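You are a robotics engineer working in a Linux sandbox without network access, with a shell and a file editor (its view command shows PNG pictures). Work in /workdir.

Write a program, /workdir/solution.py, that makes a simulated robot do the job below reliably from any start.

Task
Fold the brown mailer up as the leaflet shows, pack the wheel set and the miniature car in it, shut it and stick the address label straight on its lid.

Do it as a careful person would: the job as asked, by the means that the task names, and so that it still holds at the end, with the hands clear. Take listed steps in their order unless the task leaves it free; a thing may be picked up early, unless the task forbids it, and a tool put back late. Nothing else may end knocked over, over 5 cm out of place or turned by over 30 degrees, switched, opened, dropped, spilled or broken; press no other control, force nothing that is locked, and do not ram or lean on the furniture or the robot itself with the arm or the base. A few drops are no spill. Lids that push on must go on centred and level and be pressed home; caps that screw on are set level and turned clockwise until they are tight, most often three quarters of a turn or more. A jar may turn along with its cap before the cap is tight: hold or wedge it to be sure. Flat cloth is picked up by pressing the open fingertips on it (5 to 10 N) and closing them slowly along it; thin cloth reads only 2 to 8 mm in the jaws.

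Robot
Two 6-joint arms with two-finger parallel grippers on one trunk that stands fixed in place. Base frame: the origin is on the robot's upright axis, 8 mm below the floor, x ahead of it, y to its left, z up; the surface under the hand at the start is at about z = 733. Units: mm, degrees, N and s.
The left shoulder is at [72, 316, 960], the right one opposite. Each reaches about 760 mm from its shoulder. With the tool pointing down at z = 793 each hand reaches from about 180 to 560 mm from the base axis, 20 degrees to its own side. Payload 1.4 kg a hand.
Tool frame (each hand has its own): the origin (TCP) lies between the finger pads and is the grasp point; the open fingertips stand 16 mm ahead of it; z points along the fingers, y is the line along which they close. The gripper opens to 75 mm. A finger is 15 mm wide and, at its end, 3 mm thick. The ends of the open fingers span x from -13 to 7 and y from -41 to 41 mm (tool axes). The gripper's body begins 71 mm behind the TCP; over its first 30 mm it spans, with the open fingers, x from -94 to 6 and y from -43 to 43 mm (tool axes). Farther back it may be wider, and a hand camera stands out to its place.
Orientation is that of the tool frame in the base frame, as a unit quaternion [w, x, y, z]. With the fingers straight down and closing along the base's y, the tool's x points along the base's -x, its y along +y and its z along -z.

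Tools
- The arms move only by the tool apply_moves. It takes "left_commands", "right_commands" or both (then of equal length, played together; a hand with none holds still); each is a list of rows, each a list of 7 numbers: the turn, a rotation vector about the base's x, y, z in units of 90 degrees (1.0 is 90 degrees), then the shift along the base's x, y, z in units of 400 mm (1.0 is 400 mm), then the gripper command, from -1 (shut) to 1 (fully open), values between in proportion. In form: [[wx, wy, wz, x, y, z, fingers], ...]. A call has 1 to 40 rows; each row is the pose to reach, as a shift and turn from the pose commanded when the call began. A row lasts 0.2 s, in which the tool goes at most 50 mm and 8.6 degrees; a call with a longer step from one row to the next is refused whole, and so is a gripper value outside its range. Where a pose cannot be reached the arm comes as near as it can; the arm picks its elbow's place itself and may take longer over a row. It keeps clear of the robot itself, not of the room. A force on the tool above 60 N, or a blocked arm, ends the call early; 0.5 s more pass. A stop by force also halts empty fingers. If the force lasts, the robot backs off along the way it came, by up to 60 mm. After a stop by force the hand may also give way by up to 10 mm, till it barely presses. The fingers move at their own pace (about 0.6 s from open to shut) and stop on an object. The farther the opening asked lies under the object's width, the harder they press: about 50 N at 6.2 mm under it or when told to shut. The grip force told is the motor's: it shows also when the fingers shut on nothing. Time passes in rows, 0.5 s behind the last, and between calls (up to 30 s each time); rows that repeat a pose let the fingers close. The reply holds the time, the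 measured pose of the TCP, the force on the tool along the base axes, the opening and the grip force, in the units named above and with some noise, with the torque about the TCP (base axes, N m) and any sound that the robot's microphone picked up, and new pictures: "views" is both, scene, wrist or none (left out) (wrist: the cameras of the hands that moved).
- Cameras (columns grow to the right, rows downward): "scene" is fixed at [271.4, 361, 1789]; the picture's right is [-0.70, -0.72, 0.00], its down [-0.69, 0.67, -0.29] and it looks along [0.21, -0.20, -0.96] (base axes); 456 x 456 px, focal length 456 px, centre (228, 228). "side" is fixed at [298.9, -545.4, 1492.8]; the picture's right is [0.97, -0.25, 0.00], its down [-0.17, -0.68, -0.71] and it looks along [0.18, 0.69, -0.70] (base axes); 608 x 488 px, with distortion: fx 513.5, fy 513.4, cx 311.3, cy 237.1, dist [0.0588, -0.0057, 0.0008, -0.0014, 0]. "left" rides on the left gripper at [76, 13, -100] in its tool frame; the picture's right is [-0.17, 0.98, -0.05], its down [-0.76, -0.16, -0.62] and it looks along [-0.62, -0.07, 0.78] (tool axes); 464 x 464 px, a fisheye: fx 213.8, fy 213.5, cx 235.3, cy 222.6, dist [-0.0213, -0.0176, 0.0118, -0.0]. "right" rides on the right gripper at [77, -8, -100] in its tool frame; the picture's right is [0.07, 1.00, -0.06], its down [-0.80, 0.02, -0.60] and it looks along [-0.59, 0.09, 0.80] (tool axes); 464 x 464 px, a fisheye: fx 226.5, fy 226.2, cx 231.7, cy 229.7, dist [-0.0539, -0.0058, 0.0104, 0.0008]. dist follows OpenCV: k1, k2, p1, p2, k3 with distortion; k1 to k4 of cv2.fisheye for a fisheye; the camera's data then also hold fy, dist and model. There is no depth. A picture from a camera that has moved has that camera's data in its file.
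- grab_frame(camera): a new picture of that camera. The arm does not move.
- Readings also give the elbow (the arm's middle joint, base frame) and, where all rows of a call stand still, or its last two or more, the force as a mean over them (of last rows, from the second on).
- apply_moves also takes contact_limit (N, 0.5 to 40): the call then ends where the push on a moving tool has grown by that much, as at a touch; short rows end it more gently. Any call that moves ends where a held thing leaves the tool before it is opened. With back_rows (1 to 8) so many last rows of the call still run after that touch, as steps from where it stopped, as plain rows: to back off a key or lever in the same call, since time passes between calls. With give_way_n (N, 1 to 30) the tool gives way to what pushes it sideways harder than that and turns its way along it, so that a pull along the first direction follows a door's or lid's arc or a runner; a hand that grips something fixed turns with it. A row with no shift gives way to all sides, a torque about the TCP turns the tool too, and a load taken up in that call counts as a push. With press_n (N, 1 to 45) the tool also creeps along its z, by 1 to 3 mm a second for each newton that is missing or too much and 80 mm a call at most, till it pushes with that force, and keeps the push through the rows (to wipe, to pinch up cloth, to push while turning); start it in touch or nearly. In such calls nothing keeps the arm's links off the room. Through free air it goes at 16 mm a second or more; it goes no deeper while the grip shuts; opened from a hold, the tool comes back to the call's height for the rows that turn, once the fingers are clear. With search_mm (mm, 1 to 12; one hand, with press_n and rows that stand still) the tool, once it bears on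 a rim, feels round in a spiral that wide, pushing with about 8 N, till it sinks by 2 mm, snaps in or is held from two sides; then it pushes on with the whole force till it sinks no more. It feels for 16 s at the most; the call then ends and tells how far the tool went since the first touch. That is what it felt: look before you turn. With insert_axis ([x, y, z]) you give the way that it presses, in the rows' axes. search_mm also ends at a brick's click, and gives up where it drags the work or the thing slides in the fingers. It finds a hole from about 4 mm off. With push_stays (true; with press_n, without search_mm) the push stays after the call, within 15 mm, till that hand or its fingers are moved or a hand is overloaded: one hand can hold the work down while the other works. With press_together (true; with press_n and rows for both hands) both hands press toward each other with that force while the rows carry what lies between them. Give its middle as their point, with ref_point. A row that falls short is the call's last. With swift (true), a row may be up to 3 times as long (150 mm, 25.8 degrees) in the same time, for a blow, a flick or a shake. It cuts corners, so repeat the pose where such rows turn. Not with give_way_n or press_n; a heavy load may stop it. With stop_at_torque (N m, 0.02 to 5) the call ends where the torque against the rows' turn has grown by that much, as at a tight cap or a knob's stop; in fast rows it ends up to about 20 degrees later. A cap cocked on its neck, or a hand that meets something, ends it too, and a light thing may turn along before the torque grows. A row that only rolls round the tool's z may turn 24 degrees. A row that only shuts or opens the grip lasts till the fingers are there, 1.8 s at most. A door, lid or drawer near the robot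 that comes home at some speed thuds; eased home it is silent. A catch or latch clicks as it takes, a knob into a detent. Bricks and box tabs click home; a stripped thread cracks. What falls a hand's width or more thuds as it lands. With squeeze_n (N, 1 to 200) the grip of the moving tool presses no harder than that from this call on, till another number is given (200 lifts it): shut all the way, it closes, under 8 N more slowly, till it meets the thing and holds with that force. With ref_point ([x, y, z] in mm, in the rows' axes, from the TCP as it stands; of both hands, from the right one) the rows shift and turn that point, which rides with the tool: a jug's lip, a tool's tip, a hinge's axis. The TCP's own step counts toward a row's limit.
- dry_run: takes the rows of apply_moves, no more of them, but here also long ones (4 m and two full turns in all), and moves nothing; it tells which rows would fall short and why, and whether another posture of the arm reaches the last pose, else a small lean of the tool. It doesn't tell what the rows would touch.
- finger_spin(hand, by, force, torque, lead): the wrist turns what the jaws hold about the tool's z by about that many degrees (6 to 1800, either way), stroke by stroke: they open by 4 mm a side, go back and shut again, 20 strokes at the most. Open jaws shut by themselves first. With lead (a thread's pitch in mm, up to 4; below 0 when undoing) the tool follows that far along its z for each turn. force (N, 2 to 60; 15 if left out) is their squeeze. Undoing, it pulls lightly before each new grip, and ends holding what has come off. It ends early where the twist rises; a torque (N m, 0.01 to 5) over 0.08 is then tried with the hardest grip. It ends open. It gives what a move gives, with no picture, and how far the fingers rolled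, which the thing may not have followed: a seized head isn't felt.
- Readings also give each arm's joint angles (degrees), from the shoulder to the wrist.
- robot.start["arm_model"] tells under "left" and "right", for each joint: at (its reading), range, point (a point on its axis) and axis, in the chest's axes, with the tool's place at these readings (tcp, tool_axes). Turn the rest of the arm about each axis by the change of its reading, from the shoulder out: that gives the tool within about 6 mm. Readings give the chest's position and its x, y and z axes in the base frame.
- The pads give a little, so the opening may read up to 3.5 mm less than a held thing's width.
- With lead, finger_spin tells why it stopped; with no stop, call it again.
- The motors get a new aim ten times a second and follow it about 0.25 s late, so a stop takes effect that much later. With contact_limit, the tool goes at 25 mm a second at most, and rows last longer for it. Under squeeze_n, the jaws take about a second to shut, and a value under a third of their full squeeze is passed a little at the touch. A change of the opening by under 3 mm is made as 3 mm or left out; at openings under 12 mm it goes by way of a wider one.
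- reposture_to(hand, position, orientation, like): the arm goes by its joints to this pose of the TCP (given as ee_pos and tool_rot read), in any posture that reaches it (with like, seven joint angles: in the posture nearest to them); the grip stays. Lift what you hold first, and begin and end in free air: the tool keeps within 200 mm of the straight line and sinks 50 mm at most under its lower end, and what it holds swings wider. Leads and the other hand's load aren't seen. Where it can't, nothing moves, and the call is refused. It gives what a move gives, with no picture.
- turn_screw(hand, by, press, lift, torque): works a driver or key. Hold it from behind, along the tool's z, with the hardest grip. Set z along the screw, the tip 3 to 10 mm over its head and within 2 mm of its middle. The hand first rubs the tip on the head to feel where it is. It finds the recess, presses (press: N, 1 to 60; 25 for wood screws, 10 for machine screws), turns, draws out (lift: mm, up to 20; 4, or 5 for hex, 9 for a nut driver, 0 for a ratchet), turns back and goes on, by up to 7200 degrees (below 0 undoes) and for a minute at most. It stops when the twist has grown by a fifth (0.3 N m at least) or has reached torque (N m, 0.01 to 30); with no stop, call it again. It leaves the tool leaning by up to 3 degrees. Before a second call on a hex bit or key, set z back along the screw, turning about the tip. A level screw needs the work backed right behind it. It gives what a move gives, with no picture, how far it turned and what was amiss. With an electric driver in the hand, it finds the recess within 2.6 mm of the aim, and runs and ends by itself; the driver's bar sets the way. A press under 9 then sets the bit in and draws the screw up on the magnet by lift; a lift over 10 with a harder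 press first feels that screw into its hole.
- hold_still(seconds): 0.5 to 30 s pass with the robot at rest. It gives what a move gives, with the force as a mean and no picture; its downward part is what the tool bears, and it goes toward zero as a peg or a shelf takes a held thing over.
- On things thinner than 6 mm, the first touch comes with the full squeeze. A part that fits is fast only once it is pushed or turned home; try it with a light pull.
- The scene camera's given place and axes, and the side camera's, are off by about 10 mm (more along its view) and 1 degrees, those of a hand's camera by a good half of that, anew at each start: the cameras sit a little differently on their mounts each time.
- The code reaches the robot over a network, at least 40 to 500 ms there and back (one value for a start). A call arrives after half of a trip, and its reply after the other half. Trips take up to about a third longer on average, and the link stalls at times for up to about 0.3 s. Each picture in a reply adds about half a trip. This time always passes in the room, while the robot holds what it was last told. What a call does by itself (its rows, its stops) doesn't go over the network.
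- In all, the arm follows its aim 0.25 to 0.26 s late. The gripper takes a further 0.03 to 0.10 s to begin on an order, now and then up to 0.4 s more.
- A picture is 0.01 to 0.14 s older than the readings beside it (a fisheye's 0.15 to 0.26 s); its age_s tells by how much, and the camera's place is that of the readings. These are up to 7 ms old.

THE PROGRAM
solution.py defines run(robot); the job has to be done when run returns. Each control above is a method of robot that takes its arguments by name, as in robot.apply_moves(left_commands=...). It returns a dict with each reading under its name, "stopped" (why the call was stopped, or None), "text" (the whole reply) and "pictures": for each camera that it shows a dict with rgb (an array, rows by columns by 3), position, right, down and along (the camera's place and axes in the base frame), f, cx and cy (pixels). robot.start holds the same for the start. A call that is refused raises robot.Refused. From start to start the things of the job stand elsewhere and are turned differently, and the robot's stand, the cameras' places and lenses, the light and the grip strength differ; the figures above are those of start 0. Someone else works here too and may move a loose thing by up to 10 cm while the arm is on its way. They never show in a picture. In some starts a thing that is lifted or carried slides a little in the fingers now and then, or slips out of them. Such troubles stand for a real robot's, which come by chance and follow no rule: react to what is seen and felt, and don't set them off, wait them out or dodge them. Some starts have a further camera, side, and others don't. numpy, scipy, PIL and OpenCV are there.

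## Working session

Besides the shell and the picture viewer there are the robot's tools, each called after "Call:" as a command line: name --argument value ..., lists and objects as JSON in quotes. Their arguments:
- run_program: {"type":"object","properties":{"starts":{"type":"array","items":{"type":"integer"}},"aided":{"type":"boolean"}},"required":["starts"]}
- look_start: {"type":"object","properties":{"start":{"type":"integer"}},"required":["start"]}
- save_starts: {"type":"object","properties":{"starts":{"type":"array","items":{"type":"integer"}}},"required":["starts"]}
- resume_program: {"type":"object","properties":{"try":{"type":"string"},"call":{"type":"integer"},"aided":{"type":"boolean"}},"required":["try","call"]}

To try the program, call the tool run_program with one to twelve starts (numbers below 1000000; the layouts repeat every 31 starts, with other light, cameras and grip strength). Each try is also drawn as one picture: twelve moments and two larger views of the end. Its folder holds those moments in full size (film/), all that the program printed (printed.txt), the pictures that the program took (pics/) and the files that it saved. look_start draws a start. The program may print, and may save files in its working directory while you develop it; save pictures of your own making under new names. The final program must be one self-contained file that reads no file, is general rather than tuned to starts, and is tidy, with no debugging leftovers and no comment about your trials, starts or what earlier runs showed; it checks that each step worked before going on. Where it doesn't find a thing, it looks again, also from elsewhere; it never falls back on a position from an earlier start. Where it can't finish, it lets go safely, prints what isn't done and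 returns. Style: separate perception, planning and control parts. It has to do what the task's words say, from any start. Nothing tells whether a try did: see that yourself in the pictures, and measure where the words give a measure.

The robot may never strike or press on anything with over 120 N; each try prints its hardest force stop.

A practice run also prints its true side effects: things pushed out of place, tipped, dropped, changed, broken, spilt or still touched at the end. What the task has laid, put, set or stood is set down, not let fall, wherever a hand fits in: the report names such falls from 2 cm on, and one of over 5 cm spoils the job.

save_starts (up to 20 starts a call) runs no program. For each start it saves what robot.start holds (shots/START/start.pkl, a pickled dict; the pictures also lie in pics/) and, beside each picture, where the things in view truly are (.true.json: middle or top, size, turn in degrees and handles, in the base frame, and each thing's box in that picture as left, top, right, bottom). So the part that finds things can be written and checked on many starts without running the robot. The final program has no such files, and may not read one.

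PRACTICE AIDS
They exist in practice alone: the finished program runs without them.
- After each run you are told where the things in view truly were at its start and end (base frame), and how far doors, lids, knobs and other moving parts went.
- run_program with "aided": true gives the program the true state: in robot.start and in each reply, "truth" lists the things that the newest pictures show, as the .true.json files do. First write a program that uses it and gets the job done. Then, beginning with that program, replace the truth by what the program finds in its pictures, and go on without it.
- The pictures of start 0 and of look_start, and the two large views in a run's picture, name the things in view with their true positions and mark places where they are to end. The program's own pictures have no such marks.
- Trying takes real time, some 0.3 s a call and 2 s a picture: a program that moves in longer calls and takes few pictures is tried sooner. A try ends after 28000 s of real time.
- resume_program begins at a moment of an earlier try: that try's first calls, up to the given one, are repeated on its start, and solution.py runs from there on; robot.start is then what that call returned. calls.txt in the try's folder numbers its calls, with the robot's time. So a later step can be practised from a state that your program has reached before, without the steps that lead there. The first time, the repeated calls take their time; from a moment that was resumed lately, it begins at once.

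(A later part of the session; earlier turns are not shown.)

```bash
cd /workdir && cat src/10_geometry.py src/20_arm.py src/30_mailer.py src/35_things.py
```

```text
import re
from contextlib import contextmanager, suppress
from copy import copy
from functools import cached_property
from itertools import islice, product

import cv2
import numpy as np
from scipy.ndimage import minimum_filter
from scipy.optimize import least_squares
from scipy.spatial import ConvexHull, cKDTree
from scipy.spatial.transform import Rotation

# =====================================================================================================
# Geometry
# =====================================================================================================

X, Y, Z = np.eye(3)
LEFT, RIGHT = 'left', 'right'
HANDS = (LEFT, RIGHT)
SIDE = {LEFT: 1, RIGHT: -1}
OTHER = {LEFT: RIGHT, RIGHT: LEFT}


class Failure(Exception):
    """A step that could not be done."""


class Mishap(Exception):
    """A move that went wrong; the step may be tried again."""


def vec(*values):
    return np.array(values, float)


def unit(v):
    v = np.asarray(v, float)
    return v / (np.linalg.norm(v, axis=-1, keepdims=True) + 1e-12)


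def cos(degrees):
    return np.cos(np.radians(degrees))


def sin(degrees):
    return np.sin(np.radians(degrees))


def bearing(v):
    return np.degrees(np.arctan2(v[1], v[0]))


def wrap(degrees, period=360.0):
    return (degrees + period / 2) % period - period / 2


def turn(rotation_vector):
    """Rotation matrix of a rotation vector in degrees."""
    return cv2.Rodrigues(np.radians(np.asarray(rotation_vector, float)))[0]


def turn_vector(matrix):
    return np.degrees(Rotation.from_matrix(matrix).as_rotvec())


class Pose:
    """A rigid transform; `pose @ x` applies it to another pose or to points."""

    def __init__(self, p=(0, 0, 0), R=None):
        self.p = np.array(p, float)
        self.R = np.eye(3) if R is None else R

    def __matmul__(self, other):
        if isinstance(other, Pose):
            return Pose(self.R @ other.p + self.p, self.R @ other.R)
        return np.asarray(other, float) @ self.R.T + self.p

    def inverse(self):
        return Pose(-self.R.T @ self.p, self.R.T)

    def shifted(self, by):
        return Pose(self.p + by, self.R)

    def toward(self, other, share):
        return Pose(self.p + share * (other.p - self.p), turn(share * turn_vector(other.R @ self.R.T)) @ self.R)

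    def gap(self, other):
        """Distance and angle to another pose."""
        return np.linalg.norm(other.p - self.p), np.linalg.norm(turn_vector(other.R @ self.R.T))

    @property
    def yaw(self):
        return bearing(self.R[:, 0])


def level_pose(x, y, z, yaw):
    return Pose((x, y, z), turn(yaw * Z))


def level_grid(frame, half_x, half_y, step):
    """Points of a level plane round the origin of a frame, x along the rows of the array and y along its columns."""
    xs, ys = np.meshgrid(np.arange(-half_x, half_x + 1e-6, step), np.arange(-half_y, half_y + 1e-6, step), indexing='ij')
    return frame @ np.stack([xs, ys, np.zeros_like(xs)], axis=-1)


def box_distance(points, half_size):
    """How far points are from a box round the origin; below zero inside."""
    beyond = np.abs(points) - half_size
    return np.linalg.norm(np.maximum(beyond, 0), axis=-1) + np.minimum(beyond.max(axis=-1), 0)


def nudged(pose, change):
    """The pose, shifted and turned in its own axes."""
    return pose @ Pose(change[:3], turn(change[3:]))


def difference(pose, other):
    """The nudge that leads from one pose to the other."""
    change = pose.inverse() @ other
    return np.r_[change.p, np.degrees(cv2.Rodrigues(change.R)[0][:, 0])]

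# =====================================================================================================
# Models: the arms
# =====================================================================================================

SHOULDER_OFFSET, UPPER_ARM, FOREARM, FOREARM_OFFSET, WRIST = 20.0, 264.1, 245.0, 59.9, 73.8
WRIST_TO_TCP = vec(44.0, 0, 166.5)
TCP_TO_TIP = vec(0, 0, 16.0)
JOINT_RANGE = np.array([[-148, 173], [-88, 118], [2, 175], [-88, 88], [2, 178], [-118, 118]], float)
STRETCHED_ELBOW, JOINT_RESERVE = 28.0, 4.0
JOINT_STIFFNESS = np.radians([78, 75, 78, 11, 10.5, 10])
JOINT_STRENGTH = vec(17, 17, 17, 5.6, 5.4, 5)
JOINT_GIVE = vec(0.07, 0.06, 0.06, 0.33, 0.33, 0.33)
JOINT_FRICTION = vec(0.12, 0.22, 0.25, 0.21, 0.2, 0.15)
BODY = ((vec(0, 0, 838), vec(152, 447, 29)), (vec(0, 0, 1006), vec(105, 270, 50)))
OPEN = 75.0
CAMERA_HULL = np.array([(92, y, z) for y in (-28, 28) for z in (-108, -150)], float)


def arm_foot(hand):
    return vec(60, 300 * SIDE[hand], 960)


def arm_chain(hand, q):
    """Pose of the TCP, and a point and the axis of each joint, at the joint angles q."""
    s = SIDE[hand]
    r1 = turn(-s * q[0] * Z)
    r2, r3, r4 = (r1 @ turn(pitch * Y) for pitch in np.cumsum(q[1:4]))
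    r5 = r4 @ turn(-s * (q[4] - 90) * X)
    r6 = r5 @ turn(-s * q[5] * Z)
    points = np.cumsum([arm_foot(hand), r1[:, 0] * SHOULDER_OFFSET, r2[:, 2] * UPPER_ARM,
                        r3 @ (-FOREARM_OFFSET, 0, FOREARM), r4[:, 2] * WRIST, np.zeros(3)], axis=0)
    axes = np.array([-s * Z, r1[:, 1], r1[:, 1], r1[:, 1], -s * r4[:, 0], -s * r5[:, 2]])
    return Pose(points[4] + r6 @ WRIST_TO_TCP, r6), points, axes


def arm_joints(hand, p, R):
    """Joint angles for a pose of the TCP, or for arrays of poses; an elbow angle under its range means too far."""
    s = SIDE[hand]
    x, y, z = np.moveaxis(p - R @ WRIST_TO_TCP - arm_foot(hand), -1, 0)
    yaw = np.arctan2(y, x)
    aside = np.cos(yaw)[..., None] * R[..., 1, :] - np.sin(yaw)[..., None] * R[..., 0, :]
    pitch = np.arctan2(np.cos(yaw) * R[..., 0, 2] + np.sin(yaw) * R[..., 1, 2], R[..., 2, 2]) % (2 * np.pi)
    out = np.hypot(x, y) - SHOULDER_OFFSET - WRIST * np.sin(pitch)
    up = z - WRIST * np.cos(pitch)
    fore = np.hypot(FOREARM, FOREARM_OFFSET)
    stretch = (out ** 2 + up ** 2 - UPPER_ARM ** 2 - fore ** 2) / (2 * UPPER_ARM * fore)
    bend = np.arccos(np.clip(stretch, -1, 1))
    shoulder = np.arctan2(out, up) - np.arctan2(fore * np.sin(bend), UPPER_ARM + fore * np.cos(bend))
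    elbow = bend + np.arctan2(FOREARM_OFFSET, FOREARM) - np.maximum(stretch - 1, 0)
    return np.degrees(np.stack([-s * yaw, shoulder, elbow, pitch - shoulder - elbow,
                                np.pi / 2 + s * np.arcsin(np.clip(aside[..., 2], -1, 1)),
                                -s * np.arctan2(aside[..., 0], aside[..., 1])], axis=-1))


def reserves(hand, p, R, offsets=0.0):
    """Degrees that are left to each joint limit at a pose of the TCP; last, the gap to the robot's body in units of 3 mm."""
    q = arm_joints(hand, p, R) - offsets
    yaw, pitch, wrist = -SIDE[hand] * q[..., 0], q[..., 1:4].sum(axis=-1), p - R @ WRIST_TO_TCP
    forearm = wrist - WRIST * np.stack([sin(pitch) * cos(yaw), sin(pitch) * sin(yaw), cos(pitch)], axis=-1)
    balls = ((forearm, 56), (wrist, 39), (p + R @ vec(-44, 0, -74), 70), (p + R @ vec(84, 0, -137), 20))
    gap = np.min([box_distance(centre - middle, half) - radius for centre, radius in balls for middle, half in BODY], axis=0)
    return np.concatenate([q - JOINT_RANGE[:, 0], JOINT_RANGE[:, 1] - q, q[..., 2:3] - STRETCHED_ELBOW, gap[..., None] / 3], axis=-1)


def gripper_hull(opening):
    """Outer points of the fingers and of the gripper's body, from the point between the fingertips, in tool axes."""
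    half = opening / 2
    corners = [(7, half + 2.4, 0), (-7, half + 2.4, 0), (-26, half + 7, 20), (7, half + 13, 40), (-46, half + 13, 40),
               (-70, half + 15, 55), (7, 32, 70), (-100, 30, 65), (7, 62, 78), (-44, 66, 75), (-95, 62, 78), (7, 62, 102),
               (-18, 62, 90), (-44, 62, 102), (-70, 62, 90), (-95, 62, 102), (-12, 32, 200), (-76, 32, 200)]
    return np.array([(x, side * y, -back) for x, y, back in corners for side in (-1, 1)], float)


def gravity_torques(hand, q):
    """Rough torque of the arm's own weight at each joint, N m."""
    tcp, points, axes = arm_chain(hand, q)
    centres = np.vstack([(points[1:4] + points[2:5]) / 2, points[4] + 20 * tcp.R[:, 2], points[4] + 85 * tcp.R[:, 2]])
    weights = vec(1.3, 1.0, 0.45, 0.4, 0.55) * 9.81e-3
    carried = np.arange(1, 6)[None, :] >= np.arange(6)[:, None]
    levers = ((centres[None] - points[:, None]) * (carried * weights)[..., None]).sum(axis=1)
    return levers[:, 0] * axes[:, 1] - levers[:, 1] * axes[:, 0]


def push_torques(hand, q, point, force):
    """Torque of each joint, N m, for a force on a point of the tool."""
    _, points, axes = arm_chain(hand, q)
    return np.cross(axes, point - points) @ force / 1000


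class ArmErrors:
    """How an arm and its camera truly stand, against what its motors read."""

    OFFSET, SAG, PLAY, FOOT, LEAN, EYE = (slice(a, b) for a, b in ((0, 6), (6, 12), (12, 18), (18, 21), (21, 23), (23, 29)))
    TYPICAL = np.r_[np.zeros(6), 0, 0.05, 0.05, 0.25, 0.1, 0, 0.13, 0.0, 0.0, 0.05, 0.07, 0.09,
                    np.zeros(4), -0.5, np.zeros(6)]
    SPREAD = np.r_[0.7, 0.7, 0.7, 2.5, 2.5, 2.5, 1e-3, 0.04, 0.06, 0.3, 0.4, 1e-3, np.full(6, 0.06),
                   5, 4, 3, 0.25, 0.3, 3.5, 3.5, 8, 0.35, 0.35, 0.35]

    def __init__(self, hand, values=None):
        self.hand = hand
        self.values = self.TYPICAL.copy() if values is None else values
        lean = turn(np.r_[self.values[self.LEAN], 0])
        self.foot = Pose(arm_foot(hand) - lean @ arm_foot(hand) + self.values[self.FOOT], lean)
        self.eye = Pose(self.values[self.EYE][:3], turn(self.values[self.EYE][3:]))

    def joint_errors(self, load, heading):
        return self.values[self.OFFSET] + self.values[self.SAG] * load - self.values[self.PLAY] * heading

    def true_tcp(self, q, heading, load=None):
        """True pose of the TCP at read joint angles; heading is the way each joint last moved."""
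        load = gravity_torques(self.hand, q) if load is None else load
        return self.foot @ arm_chain(self.hand, q + self.joint_errors(load, heading))[0]

    def true_joints(self, tip):
        tcp = self.foot.inverse() @ tip @ Pose(-TCP_TO_TIP)
        return arm_joints(self.hand, tcp.p, tcp.R)

    def reserves(self, tip):
        tcp = self.foot.inverse() @ tip @ Pose(-TCP_TO_TIP)
        return reserves(self.hand, tcp.p, tcp.R, self.values[self.OFFSET])

    def within_reach(self, tip):
        """The pose itself, or turned about the fingertips as little as the joints and the body ask for."""
        if self.reserves(tip).min() >= JOINT_RESERVE:
            return tip

        def misfit(lean):
            return np.r_[lean, 8 * np.minimum(self.reserves(Pose(tip.p, turn(lean) @ tip.R)) - JOINT_RESERVE, 0)]

        outward = np.cross(unit((tip.p - arm_foot(self.hand)) * (1, 1, 0)), Z)
        first = next((lean for lean in range(2, 70, 4)
                      if self.true_joints(Pose(tip.p, turn(lean * outward) @ tip.R))[2] > STRETCHED_ELBOW), 0)
        leaning = Pose(tip.p, turn(least_squares(misfit, first * outward, max_nfev=15).x) @ tip.R)
        if self.reserves(leaning)[:-1].min() < 1:
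            raise Mishap('the %s hand cannot reach %s' % (self.hand, tip.p.round()))
        return leaning


# =====================================================================================================
# Models: the mailer
#
# Its frame lies on the table under the middle of its floor: u along its length, v toward the lid, w up.
# =====================================================================================================

CARD = 3.0
HALF_LENGTH, HALF_DEPTH, HEIGHT = 88.3, 53.5, 64.7
EAR_HINGE, WING_HINGE, TOP_HINGE, INNER_HINGE, INNER_EDGE = 85.0, 77.0, 151.4, 158.1, 220.0
LID_HINGE, FLAP_HINGE, FLAP_EDGE = 116.7, 220.3, 276.0
END = {LEFT: -1, RIGHT: 1}


class Panel:
    """A flat piece of the blank, hinged to its parent along a crease across `outward`, that far from the middle."""

    def __init__(self, parent, outward, crease, outline):
        self.parent, self.axis, self.pivot = parent, np.cross(outward, Z), crease * outward + CARD / 2 * Z
        corners = np.c_[np.array(outline, float), np.full(len(outline), CARD / 2)]
        if np.cross(corners, np.roll(corners, -1, axis=0))[:, 2].sum() < 0:
            corners = corners[::-1]
        self.rim, self.marks, self.tangents = trace(corners)
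        self.sides = ConvexHull(corners[:, :2]).equations

    def fold(self, angle):
        rotation = turn(angle * self.axis)
        return Pose(self.pivot - rotation @ self.pivot, rotation)

    def hides(self, points, eye):
        """Which points, given in the frame of the flat panel, it hides from an eye."""
        depth, height = points[:, 2] - CARD / 2, eye[2] - CARD / 2
        crossing = points + (eye - points) * (depth / (depth - height + 1e-9))[:, None]
        return (depth * np.sign(height) < -1) & np.all(crossing[:, :2] @ self.sides[:, :2].T + self.sides[:, 2] < 2, axis=1)


def trace(corners, spacing=5.0):
    """A closed outline in short pieces; and points along its longer sides, with their directions."""
    rim, marks, tangents = [], [], []
    for start, end in zip(corners, np.roll(corners, -1, axis=0)):
        length, along = np.linalg.norm(end - start), unit(end - start)
        rim += list(np.linspace(start, end, 1 + int(length / 15), endpoint=False))
        for distance in np.linspace(3, length - 3, int(length / spacing)) if length >= 10 else ():
            marks.append(start + distance * along)
            tangents.append(along)
    return np.array(rim), np.array(marks), np.array(tangents)


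def cut_panels():
    def whole(half):
        return half + [(-u, v) for u, v in half[::-1]]

    flap_corner = [(50.5 + 22 * cos(a), 254 + 22 * sin(a)) for a in range(0, 91, 18)]
    panels = {
        'floor': Panel(None, X, 0, whole([(HALF_LENGTH, -HALF_DEPTH), (HALF_LENGTH, HALF_DEPTH)])),
        'front': Panel('floor', -Y, HALF_DEPTH,
                       whole([(4, -107.5), (10, -116.6), (EAR_HINGE, -116.6), (EAR_HINGE, -HALF_DEPTH)])),
        'back': Panel('floor', Y, HALF_DEPTH, whole([(EAR_HINGE, HALF_DEPTH), (EAR_HINGE, LID_HINGE)])),
        'lid': Panel('back', Y, LID_HINGE, whole([(WING_HINGE, LID_HINGE), (WING_HINGE, FLAP_HINGE)])),
        'flap': Panel('lid', Y, FLAP_HINGE, whole([(72.5, FLAP_HINGE)] + flap_corner))}
    ear = [(EAR_HINGE, 56.5), (135, 60), (135, 99), (110, 113), (EAR_HINGE, 114)]
    wing = [(WING_HINGE, 119.5), (90, 122), (100, 127), (110, 135), (120, 146), (131, 161), (131, 192), (WING_HINGE, 212)]
    inner = [(INNER_HINGE, 50), (INNER_EDGE, 48), (INNER_EDGE, 39), (223.5, 37), (223.5, 19), (INNER_EDGE, 17)]
    for side, end in END.items():
        for name, parent, crease, outline in (
                ('front ear', 'front', EAR_HINGE, [(u, -v) for u, v in ear]),
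                ('back ear', 'back', EAR_HINGE, ear),
                ('wing', 'lid', WING_HINGE, wing),
                ('outer', 'floor', HALF_LENGTH, [(HALF_LENGTH, HALF_DEPTH), (TOP_HINGE, HALF_DEPTH)]),
                ('top', side + ' outer', TOP_HINGE, [(TOP_HINGE, 50), (INNER_HINGE, 50)]),
                ('inner', side + ' top', INNER_HINGE, inner)):
            if name in ('outer', 'top', 'inner'):
                outline = outline + [(u, -v) for u, v in outline[::-1]]
            panels[side + ' ' + name] = Panel(parent, end * X, crease, [(end * u, v) for u, v in outline])
    return panels


PANELS = cut_panels()


class Mailer:
    """Where the mailer stands and how far each panel is folded."""

    def __init__(self, pose, angles=None):
        self.pose, self.angles = pose, dict(angles or {})

    def folded(self, angles):
        return Mailer(self.pose, {**self.angles, **angles})

    @property
    def lid_lean(self):
        """How far the lid leans forward from upright."""
        return self.angles['back'] + self.angles['lid'] - 90

    @cached_property
    def panel_poses(self):
        poses = {None: self.pose}
        for name, panel in PANELS.items():
            angle = self.angles.get(name, 0)
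            poses[name] = poses[panel.parent] @ panel.fold(angle) if angle else poses[panel.parent]
        return [(panel, poses[name]) for name, panel in PANELS.items()]

    def rims(self):
        return [pose @ panel.rim for panel, pose in self.panel_poses]

    def edges(self):
        """Points along the panels' edges, the edges' directions, and the step from there to a face of the card."""
        parts = [(pose @ panel.marks, panel.tangents @ pose.R.T, np.tile(CARD / 2 * pose.R[:, 2], (len(panel.marks), 1)))
                 for panel, pose in self.panel_poses]
        return [np.vstack(column) for column in zip(*parts)]

    def hides(self, points, eye):
        return np.any([panel.hides(pose.inverse() @ points, pose.inverse() @ eye) for panel, pose in self.panel_poses], axis=0)


# =====================================================================================================
# Models: the other things on the table
# =====================================================================================================

WHEEL_SET, CAR = 'wheel set', 'miniature car'
FEEDER_SIZE, LABEL_SIZE, LABEL_ON_FEEDER = vec(120, 118, 75), vec(54, 80), vec(0, -43, 75)
GOODS_HEIGHT, USUAL_TABLE_HEIGHT = 19.0, 727.0


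class Block:
    """A box-shaped thing; its pose is that of the middle of its foot."""

    def __init__(self, pose, size):
        self.pose, self.size = pose, np.array(size, float)

    def distance(self, points):
        return box_distance(self.pose.inverse() @ points, self.size * (0.5, 0.5, 1))

    def footprint(self):
        return level_grid(self.pose, *self.size[:2] / 2, self.size[1] / 4).reshape(-1, 3)


class Table:
    """The free part of the table; its origin lies at the near left corner, with x toward the leaflet."""

    def __init__(self, pose, depth, feeder):
        self.pose, self.depth, self.feeder = pose, depth, feeder

    def margin(self, points):
        """How far points lie inside the near and the left edge."""
        local = self.pose.inverse() @ points
        return np.minimum(local[..., 0], -local[..., 1])

    def clearance(self, points):
        """How far points are from the label feeder and the leaflet."""
        return np.minimum(self.feeder.distance(points), self.depth - (self.pose.inverse() @ points)[..., 0])
```

```bash
cd /workdir && cat src/dev.py && cat tools/ed.py && cat tools/tc.py && ls runs | tail -8
```

```text
# ---- practice harness -------------------------------------------------------------------------------
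import pickle, os, sys, time, io, contextlib, traceback
np.set_printoptions(precision=1, suppress=True, linewidth=220)
SHORT={'back wall':'B','front wall':'F','lid':'lid','tuck flap':'flap'}
for _n,_s in (('left','l'),('right','r')):
    SHORT.update({_n+' back ear':_s+'be',_n+' front ear':_s+'fe',_n+' outer wall':_s+'O',_n+' wall top':_s+'T',_n+' inner wall':_s+'I',_n+' lid wing':_s+'W'})
def truth_of(reply):
    T={t['name']:t for t in reply.get('truth',[])}
    ang={SHORT[n[13:]]:t['now'] for n,t in T.items() if 'now' in t and n[13:] in SHORT}
    return T,ang
def truth_line(reply):
    T,ang=truth_of(reply); m=T.get('brown mailer')
    return ('box %s %.0f t%d '%([int(x) for x in m['centre']],m['yaw'],m.get('tilt',0)) if m else '')+' '.join('%s=%.0f'%(k,ang[k]) for k in SHORT.values() if abs(ang.get(k,0))>=1)
class Tap:
    def __init__(s,robot):
        s._r=robot; s.said=''; s.when=0; s.start=robot.start; s.Refused=robot.Refused; s.n=0; s.last=s.moved=robot.start; s.nmoved=0; s.f=open('calls.pkl','wb'); pickle.dump(('start',{},robot.start),s.f)
    def __getattr__(s,name):
        def call(**kw):
            r=getattr(s._r,name)(**kw); s.n+=1; s.last=r
            if 'left_ee_pos' in r: s.moved=r; s.nmoved=s.n
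            pickle.dump((name,kw,r),s.f); s.f.flush()
            extra=[l for l in r['text'].split('\n') if not l.startswith(('t:','left_','right_','chest','left joints allow','right joints allow','taken','stops so far'))]
            if extra and name!='dry_run' and not (extra[0][:30]==s.said and s.n<s.when+4): print('#%d'%s.n,re.sub(r', approached as far as the arm can: row \d+|the arm would |; the commanded pose.*','','; '.join(extra))[:120])
            if extra: s.said,s.when=extra[0][:30],s.n
            return r
        return call
def harness(body):
    def run(robot):
        with open('out.txt','w',buffering=1) as f, contextlib.redirect_stdout(f):
            try: body(Tap(robot))
            except Exception: print(*[l.strip()[:150] for l in traceback.format_exc(limit=-3,chain=False).split('\n')[1:] if l.strip(' ~^') and not l.startswith('    ')],sep=' | ')
    return run
def offline(arms,run):
    cal=pickle.load(open('/workdir/cal_off.pkl','rb'))
    for h in HANDS:
        x=cal[(run,h)]; arms[h].errors=ArmErrors(h,np.r_[x[:6]+x[18:24]*[0,1,1,0,0,0],x[12:18],-x[24:30],x[30:33],x[42:44],x[6:12]]); arms[h].take_reading_as_aim()
def tool(p,x_dir,lean=(0,0,0)):
    x=unit(x_dir); return Pose(p,turn(lean)@np.array([x,np.cross(-Z,x),-Z]).T)
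def true_box(reply):
    T,_=truth_of(reply); m=T['brown mailer']; a=[0];b=[m['centre'][0]+1j*m['centre'][1]]
    for k,v in {'back wall':53.5j,'front wall':-53.5j,'left outer wall':-88.3,'right outer wall':88.3}.items():
        t=T.get('brown mailer '+k)
        if t: a.append(v); b.append(t['pivot'][0]+1j*t['pivot'][1])
    a=np.array(a);b=np.array(b); yaw=m['yaw']
    if len(a)>2: yaw+=np.clip(wrap(np.degrees(np.angle(((b-b.mean())*np.conj(a-a.mean())).sum()))-yaw),-.5,.5)*.7
    c=(b-a*np.exp(1j*np.radians(yaw))).mean()
    return level_pose(c.real,c.imag,(m['centre'][2]+sum(m['foot_top_z']))/3,yaw)

import glob
def _key(r): return '%.2f_%.1f_%.1f'%(r['t'],r['left_ee_pos'][0],r['right_ee_pos'][1])
class _P(pickle.Pickler):
    def persistent_id(s,o): return 'robot' if isinstance(o,Tap) else ('cls:'+o.__name__ if isinstance(o,type) and globals().get(o.__name__) is o and o.__module__==Pose.__module__ else None)
class _U(pickle.Unpickler):
    def persistent_load(s,i): return s.robot if i=='robot' else globals()[i[4:]]
def checkpoint(robot,name,state):
    with open('ck_%s.pkl'%_key(robot.moved),'wb') as f: _P(f).dump((name,robot.nmoved,state))
    print('== checkpoint',name,'call',robot.nmoved,'t=%.0f'%robot.moved['t'])
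def restore(robot):
    if robot.start['t']==0: return None,None
    k=np.array(_key(robot.start).split('_'),float); fs=sorted(glob.glob('/workdir/runs/*/ck_*.pkl'))[::-1]
    d=[np.abs((np.array(os.path.basename(f)[3:-4].split('_'),float)-k)).sum() for f in fs]; f=fs[int(np.argmin(d))]
    u=_U(open(f,'rb')); u.robot=robot; name,robot.n,state=u.load(); print('resumed',name,f.split('/')[3],'%.2f'%min(d)); robot.nmoved=robot.n
    return name,state
def aimed(p,along,x_dir):
    z=unit(along); x=unit(np.asarray(x_dir,float)-z*(z@np.asarray(x_dir,float))); return Pose(p,np.array([x,np.cross(z,x),z]).T)
class Lab:
    def __init__(s,robot):
        s.robot=robot; s.arms=Arms(robot); s.box=true_box(robot.last); s.z=s.box.p[2]; offline(s.arms,'004_start18' if s.z>725 else '004_start8')
    def see(s):
        if 'brown mailer' not in truth_of(s.robot.moved)[0]: return
        b=true_box(s.robot.moved); s.box=level_pose(b.p[0],b.p[1],s.z,b.yaw); s.ang=truth_of(s.robot.moved)[1]
    def mv(s,h,P,speed=SLOW,tag=None,**k):
        paths=P if h is None else {h:P}; out={}
        for g,P in paths.items():
            P=[p if isinstance(p,Step) else Step(p) for p in P]; out[g]=[Step(s.box@p.pose,p.grip,s.box.R@p.push,p.behind) for p in P]
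            lean=max(s.arms[g].errors.within_reach(p.pose).gap(p.pose)[1] for p in out[g])
            if lean>3: print('LEAN',g,tag,'%.0f'%lean)
        r=s.arms.move(out,speed,**k)
        if tag: s.show(tag,*paths)
        return r
    def at(s,h): return s.box.inverse()@s.arms[h].aim
    def up(s,h,w,grip=None):
        a=s.at(h); s.mv(h,[a,Step(Pose((a.p[0],a.p[1],w),a.R),grip)],BRISK)
    def show(s,tag,*hs):
        b=s.box; print('#%d'%s.robot.n,tag,*['%s %s e%s F%s w%.0f'%(h[0],(b.inverse()@s.arms[h].tip.p).round().astype(int),(b.R.T@(s.arms[h].tip.p-s.arms[h].aim.p)).round().astype(int),(-b.R.T@s.arms[h].force).round().astype(int),s.arms[h].width) for h in hs],truth_line(s.robot.moved))
def stages(*S):
    @harness
    def run(robot):
        name,lab=restore(robot); lab=lab or Lab(robot); names=[f.__name__ for f in S]
        for f in S[names.index(name)+1 if name in names else 0:]:
            lab.see(); f(lab); checkpoint(robot,f.__name__,lab)
    return run
def sub(f,a,b,n=1):
    import glob; f=(glob.glob('/workdir/src/'+f+'*') or [f])[0]
    s=open(f).read(); assert a in s,(f,a); open(f,'w').write(s.replace(a,b) if n==0 else s.replace(a,b,n))
def between(f,a,b,new):
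    import glob; f=(glob.glob('/workdir/src/'+f+'*') or [f])[0]
    s=open(f).read(); i=s.index(a); j=s.index(b,i+1) if b else len(s); open(f,'w').write(s[:i]+new+s[j:])
exec(open('/workdir/tools/ana.py').read())
C=calls(sys.argv[1]); a,b=map(int,sys.argv[2:4]); J=job(sys.argv[1]); off=int(os.environ.get('OFF',0)); last=''
for n in range(a,b+1):
    name,kw,r=C[n-off]
    if 'left_ee_pos' not in r: continue
    T,ang=truth_of(r); box=J.W@true_box(r) if 'brown mailer' in T else box; s=''
    for h in HANDS:
        H=J.arms[h]; H.read(r); H.torque*=0
        if h+'_commands' in kw or os.environ.get('BOTH'): s+=' %s%s F%s w%.0f'%(h[0].upper() if h+'_commands' in kw else h[0],(box.inverse()@H.tip.p).round().astype(int),(-box.R.T@H.force).round().astype(int),H.width)
    t=truth_line(r).split(); print(n,s,*[x for x in t if x not in last]); last=t
078_start31
078_start33
078_start44
078_start47
079_start31
079_start33
079_start44
079_start47
```

```bash
cd /workdir && cat src/44_track.py src/46_site.py
```

```text
# =====================================================================================================
# Perception: the mailer as it is being folded
# =====================================================================================================

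class View:
    """A picture with what it shows of card, of the ground behind it, and of edges."""

    def __init__(self, picture, palette):
        self.picture = picture
        self.card, self.ground = palette.card_and_ground(picture)
        image = np.dstack([picture.light, 0.3 * cv2.GaussianBlur(np.clip(palette.hues(picture)[0], -0.3, 1), (0, 0), 1.0)])
        self.slopes = np.dstack([cv2.Sobel(image, -1, *order) / 8 for order in ((1, 0), (0, 1))]).astype(np.float32)
        self.open = cv2.dilate(self.card + self.ground, np.ones((5, 5))).astype(np.float32) * picture.clear


class PanelMatches:
    """Points of the panels' edges that aren't hidden, and the clearest edge of the picture near each of them."""

    def __init__(self, view, mailer, radius):
        points, tangents, _ = mailer.edges()
        self.picture, pixels = view.picture, view.picture.project(points)
        along = view.picture.project(points + tangents) - pixels
        shown = (np.linalg.norm(along, axis=1) > 0.35) & (sample(view.open, pixels) > 0.5) & ~mailer.hides(points, view.picture.pose.p)
        along = unit(along)
        normals, offsets = np.c_[along[:, 1], -along[:, 0]], np.arange(-radius - 1, radius + 1.1, 0.5)
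        slopes = sample(view.slopes, pixels[:, None] + normals[:, None] * offsets[:, None])[shown].reshape(-1, len(offsets), 2, 2)
        across, lengthwise = (np.linalg.norm(np.einsum('nd,nkdc->nkc', way[shown], slopes), axis=2) for way in (normals, along))
        peak = (across >= np.roll(across, 1, axis=1)) & (across >= np.roll(across, -1, axis=1)) & (np.abs(offsets) <= radius)
        strength = peak * ramp(across - 2 * lengthwise, 0.002, 0.02) * (1 - (offsets / (radius + 1)) ** 2)
        best = strength.max(axis=1)
        self.shown, self.found = len(best), np.flatnonzero(shown)[best > 0.3]
        self.normals = normals[self.found]
        self.pixels = pixels[self.found] + offsets[strength.argmax(axis=1)[best > 0.3], None] * self.normals
        distinct = np.unique(self.pixels // 5 @ (1000, 1), return_index=True)[1]
        self.support = best[best > 0.3][distinct].sum() - 0.5 * np.sum(1 - best)

    def misses(self, edges, camera):
        return np.sum((self.picture.project(edges[0][self.found], camera) - self.pixels) * self.normals, axis=1) / 2


class MailerFit:
    """The mailer's pose and the angles of its bent panels, as measured in some pictures."""

    def __init__(self, pictures, palettes, expected, ranges):
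        self.views = [View(picture, palettes[picture.hand]) for picture in pictures]
        self.expected = expected
        self.ranges = {**{wall: (66, 96) for wall in ('back', 'front') if expected.angles.get(wall, 0) > 60}, **ranges}
        self.mailer = self.fit(expected)
        if self.share_shown(self.mailer) < 0.62:
            self.mailer = max([self.mailer] + [self.fit(start) for start in self.search_poses(expected)], key=self.support)
        self.agreement = self.share_shown(self.mailer)
        self.good = self.agreement > 0.5

    def share_shown(self, mailer):
        """The share of the model's edges that the pictures show."""
        matches = [PanelMatches(view, mailer, 2) for view in self.views]
        return sum(len(match.found) for match in matches) / max(sum(match.shown for match in matches), 200)

    def cover(self, mailer):
        rims = mailer.rims()
        return sum(np.sum((view.card - 0.3 * view.ground)[view.picture.silhouette(rims) > 0]) for view in self.views)

    def support(self, mailer):
        return sum(PanelMatches(view, mailer, 3).support for view in self.views)

    def search_poses(self, mailer):
        """For each of several turns, the place where the mailer covers most card."""
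        def best_near(middle, reach, step, yaw):
            return max((Mailer(level_pose(*p, yaw), mailer.angles) for p in level_grid(middle.pose, reach, reach, step).reshape(-1, 3)), key=self.cover)

        rough = best_near(best_near(mailer, 280, 40, mailer.pose.yaw), 40, 20, mailer.pose.yaw)
        return [best_near(rough, 24, 8, mailer.pose.yaw + turned) for turned in range(-36, 37, 12)]

    def search_angles(self, mailer):
        for name, (low, high) in self.ranges.items():
            mailer = max((mailer.folded({name: angle}) for angle in range(low, high + 1, 3)),
                         key=lambda trial: self.support(trial) - 0.05 * abs(trial.angles[name] - self.expected.angles[name]))
        return mailer

    def adjust(self, start, stages):
        """Draws the model's edges onto those of the pictures."""
        names = [name for name in start.angles if 'top' not in name]

        def changed(values):
            return Mailer(start.pose @ level_pose(*values[:2], 0, values[2]), start.angles).folded(
                {name: start.angles[name] + change for name, change in zip(names, values[3:])})

        def misses(values):
            edges = changed(values).edges()
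            return np.concatenate([found.misses(edges, found.picture.pose) for found in matches])

        values, spread = np.zeros(3 + len(names)), np.r_[15, 15, 6, np.full(len(names), 6.0)]
        for radius, tolerance in stages:
            matches = [EdgeMatches(view.picture, view.card, view.ground, changed(values), radius) for view in self.views]
            matches += [PanelMatches(view, changed(values), radius) for view in self.views if radius <= 10]
            values, _ = refine(misses, values, spread, tolerance, rounds=2)
        return changed(values)

    def fit(self, start):
        rough = self.adjust(start, ((18, 4), (10, 2), (5, 1)))
        return self.adjust(self.search_angles(Mailer(rough.pose, start.angles)), ((6, 1.5), (3, 0.7)))


# =====================================================================================================
# Perception: the table, the label feeder and the goods
# =====================================================================================================

def top_view(pictures, palettes, grid):
    """Tint and light against the table's at the points of a level grid, as most pictures show them; nan where none does."""
    layers = []
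    for picture in pictures:
        palette, pixels = palettes[picture.hand], picture.project(grid)
        layer = sample(np.dstack([picture.tint - palette.table, picture.light - palette.table_light(picture)]), pixels)
        layers.append(np.ma.masked_array(layer, np.repeat(sample(picture.clear, pixels)[..., None] < 0.99, 3, axis=2)))
    return np.ma.median(np.ma.stack(layers), axis=0).filled(np.nan)


def edge_strengths(view):
    """For each row of a top view, how clearly the colour changes across it all along."""
    change = np.linalg.norm(view[4:] + view[3:-1] - view[1:-3] - view[:-4], axis=2) / 2
    strengths = np.nansum(ramp(change, 0.03, 0.18), axis=1) / np.maximum(np.isfinite(change).sum(axis=1), 0.7 * view.shape[1])
    return np.pad(strengths, 2)


def first_edge(strengths, step):
    """Distance to the first clear edge."""
    first = np.argmax(strengths >= 0.7 * strengths.max())
    return step * (first + np.argmax(cv2.blur(strengths[:, None], (1, 3))[first:first + 3]))


def find_table(pictures, palettes, blank, feeder):
    """The near edge, the left edge and the foot of the leaflet are the first long lines round the blank."""
    step, middle, found = 4.0, 170, []
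    grid = level_grid(level_pose(*blank.pose.p, 0), middle * step, middle * step, step)
    view = top_view(pictures, palettes, grid)
    view[(cKDTree(np.vstack(blank.rims())).query(grid, distance_upper_bound=20)[0] < 20) | (grid[..., 0] < BODY[0][1][0])] = np.nan
    for yaw in np.arange(-30, 30.1, 1.0):
        turned = cv2.warpAffine(view, cv2.getRotationMatrix2D((middle, middle), -yaw, 1), view.shape[:2], flags=cv2.INTER_NEAREST)
        edges = [edge_strengths(strip) for strip in (turned[middle:middle - 90:-1, middle - 110:middle + 100],
                                                     turned[middle:middle + 130, middle - 45:middle + 45],
                                                     turned[middle - 20:middle + 60, middle:].swapaxes(0, 1))]
        found.append((sum(cv2.blur(edge[:, None], (1, 3)).max() for edge in edges), yaw, [first_edge(edge, step) for edge in edges]))
    _, yaw, (near, far, left) = max(found)
    return Table(level_pose(*blank.pose.p, yaw) @ Pose((-near, left, 0)), near + far, feeder)


def rectangle(frame, size, half, step):
    """A template that is one inside a rectangle."""
    local = frame.inverse() @ level_grid(Pose(), half, half, step)
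    return np.prod(ramp(np.abs(local[..., :2]) - np.array(size[:2]) / 2, step / 2, -step / 2), axis=2)


def search_feeder(pictures, palettes, near, radius):
    """The feeder, a dark square with the light label over its front edge, and how well that shape fits (1 at best)."""
    step = 4.0
    grid = level_grid(level_pose(near[0], near[1], near[2] + FEEDER_SIZE[2], 0), radius, radius, step)
    view = top_view(pictures, palettes, grid)
    brown = ramp(view[..., :2].sum(axis=2), 0.1, 0.3) * ramp(view[..., 2], -0.1, -0.3)
    dark = np.nan_to_num((2 * ramp(view[..., 2], -0.3, -0.8) - 1) * (1 - brown))

    def template_at(yaw):
        frame = level_pose(0, 0, 0, yaw)
        label = rectangle(frame @ Pose(LABEL_ON_FEEDER), LABEL_SIZE, 112, step)
        return (1 - label) * (2 * rectangle(frame, FEEDER_SIZE, 112, step) - rectangle(frame, FEEDER_SIZE + 20, 112, step)) - 2 * label

    score, cell, yaw = best_match(dark, template_at, range(-165, -14, 3))
    return Block(level_pose(*grid[cell][:2], near[2], yaw), FEEDER_SIZE), score / np.abs(template_at(yaw)).sum()


def fit_label(picture, pose):
    """The label's pose near a guess and in the same plane, and the share of its outline that shows."""
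    corners = np.array([(x, y, 0) for x, y in ((-1, -1), (1, -1), (1, 1), (-1, 1))]) * (*LABEL_SIZE / 2, 0)
    _, outline, tangents = trace(corners)
    paper = cv2.morphologyEx(cv2.GaussianBlur(picture.rgb[..., 2], (0, 0), 0.7), cv2.MORPH_CLOSE, np.ones((5, 5)))

    def across(trial, gap):
        return picture.at(paper, trial @ (outline + gap * np.cross(tangents, Z) * vec(-1, 1)[:, None, None]))

    changes = [vec(6 * x, 6 * y, 0, 0, 0, 6 * yaw) for x, y, yaw in product((-1, 0, 1), repeat=3)]
    for scale in np.repeat((1, 0.5, 0.25, 0.12, 0.06), 2):
        pose = max((nudged(pose, scale * change) for change in changes), key=lambda trial: np.sum((1, -1) @ across(trial, 1 + 6 * scale)))
    inside, outside = across(pose, 2.5)
    return pose, np.mean(outside < 0.7 * inside)


def find_good(name, picture, palette, table, near, radius):
    """The blue wheel set or the red car, if this picture shows it whole within a radius of a point; else None."""
    step = 1.5
    grid = level_grid(level_pose(near[0], near[1], near[2] + 0.7 * GOODS_HEIGHT, 0), radius, radius, step)
    seen = (picture.at(picture.clear, grid) > 0.99) & (table.margin(grid) > -25) & (table.feeder.distance(grid) > 30)
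    tint = picture.at(picture.tint - palette.table, grid)
    bare = seen & (np.abs(tint).max(axis=2) < 0.14)
    colour = seen * good_colour(name, tint - (np.median(tint[bare], axis=0) if bare.any() else 0), palette)
    mask = cv2.morphologyEx(cv2.medianBlur((colour > 0.5).astype(np.uint8), 3), cv2.MORPH_CLOSE, np.ones((9, 9)))
    inner, found = cv2.erode(seen.astype(np.uint8), np.ones((5, 5)), borderValue=0), []
    for outline in cv2.findContours(cv2.medianBlur(mask, 5), cv2.RETR_EXTERNAL, cv2.CHAIN_APPROX_NONE)[0]:
        columns, rows = outline[:, 0].T
        middle, (length, width), yaw = cv2.minAreaRect(grid[rows, columns, :2].astype(np.float32))
        if length < width:
            length, width, yaw = width, length, yaw + 90
        good = Block(level_pose(*middle, near[2], yaw), (length, width, GOODS_HEIGHT))
        if 50 < length < 110 and 16 < width < 75 and inner[rows, columns].all():
            found.append((np.percentile(colour[good.distance(grid) < 0], 75), good))
    strength, good = max(found, key=lambda entry: entry[0], default=(0, None))
    return good if strength > 0.8 else None


def shows_inside(name, picture, palette, mailer):
    """Whether a good's colour shows over the floor of the box."""
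    step = 2.0
    grid = level_grid(mailer.pose.shifted(GOODS_HEIGHT * Z), HALF_LENGTH - 8, HALF_DEPTH, step)
    colour = good_colour(name, picture.at(picture.tint - palette.table, grid), palette)
    return np.sum(colour * picture.at(picture.clear, grid) > 0.8) * step ** 2 > 300


def good_colour(name, tint, palette):
    """How strongly tints, given against the table's, show a good's colour: one is typical, a half is its outline."""
    red, yellow = np.moveaxis(tint, 2, 0)
    if name == WHEEL_SET:
        return np.minimum(-red / 0.12, -(red + yellow) / 0.46)
    return (red - (palette.card - palette.table)[0]) / 0.5
```

```bash
cd /workdir && cat tools/lag.py tools/ana.py
```

```text
exec(open('/workdir/tools/ana.py').read())
def reading(r,h):
    w,x,y,z=r[h+'_tool_rot']; return Pose(r[h+'_ee_pos'],Rotation.from_quat([x,y,z,w]).as_matrix())
for run in sys.argv[1:]:
    C=calls(run); cmd={h:reading(C[0][2],h) for h in HANDS}; top=[]; k=0
    for n,(name,kw,r) in enumerate(C):
        if name=='reposture_to': w,x,y,z=kw['orientation']; cmd[kw['hand']]=Pose(kw['position'],Rotation.from_quat([x,y,z,w]).as_matrix())
        if name!='apply_moves': continue
        m=re.search(r'row (\d+)',r['stopped'] or (r['text'] if 'out of reach' in r['text'] else ''))
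        for h in HANDS:
            if h+'_commands' in kw:
                rows=kw[h+'_commands']; a=np.array(rows[min(int(m[1]),len(rows))-1 if m else -1]); cmd[h]=Pose(cmd[h].p+400*a[3:6],turn(90*a[:3])@cmd[h].R)
                R=reading(r,h); d=arm_joints(h,cmd[h].p,cmd[h].R)-arm_joints(h,R.p,R.R)
                if r['stopped'] and 'blocked' in r['stopped'] and h in r['stopped'] and k<2: k+=1; print('  BLOCKED',run,n,h,m[1],len(rows),d.round(),'%.0f'%cmd[h].gap(R)[0])
                elif not m: top.append((np.abs(d),cmd[h].gap(R)[0]))
        if r['stopped']: cmd={h:reading(r,h) for h in HANDS}
    print(run,np.max([t[0] for t in top],axis=0).round(),'%.0f'%max(t[1] for t in top))
import glob,sys
for _f in sorted(glob.glob('/workdir/src/[0-9]*.py'))+['/workdir/src/dev.py','/workdir/exp/g.py']: exec(compile(open(_f).read(),_f,'exec'))
sys.path.insert(0,'/workdir/tools')
from mont import mont
def rundir(run): return f'/workdir/runs/{run}' if os.path.isdir(f'/workdir/runs/{run}') else sorted(glob.glob(f'/workdir/runs/{run}*'))[-1]
def calls(run):
    f=open(rundir(run)+'/calls.pkl','rb'); o=[]
    while True:
        try: o.append(pickle.load(f))
        except EOFError: return o
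def job(run,name=None):
    out=[]
    for f in glob.glob(rundir(run)+'/ck_*.pkl'):
        u=_U(open(f,'rb')); u.robot=None; out.append(u.load())
    out.sort(key=lambda x:x[1]); return [o for o in out if name in (None,o[0])][-1][2]
def revive(p):
    p.rgb=p.rgb.astype(np.float32); logs=np.log(cv2.GaussianBlur(p.rgb,(0,0),0.9)+4); p.tint,p.light=logs[...,:2]-logs[...,1:],logs.mean(axis=2)
    p.clear=p.field_of_view(getattr(p,'opening',0)); return p
def pic(J,reply,hand):
    H=J.arms[hand]; H.read(reply); H.torque=np.zeros(6); return Picture(reply['pictures'][hand],H)
```

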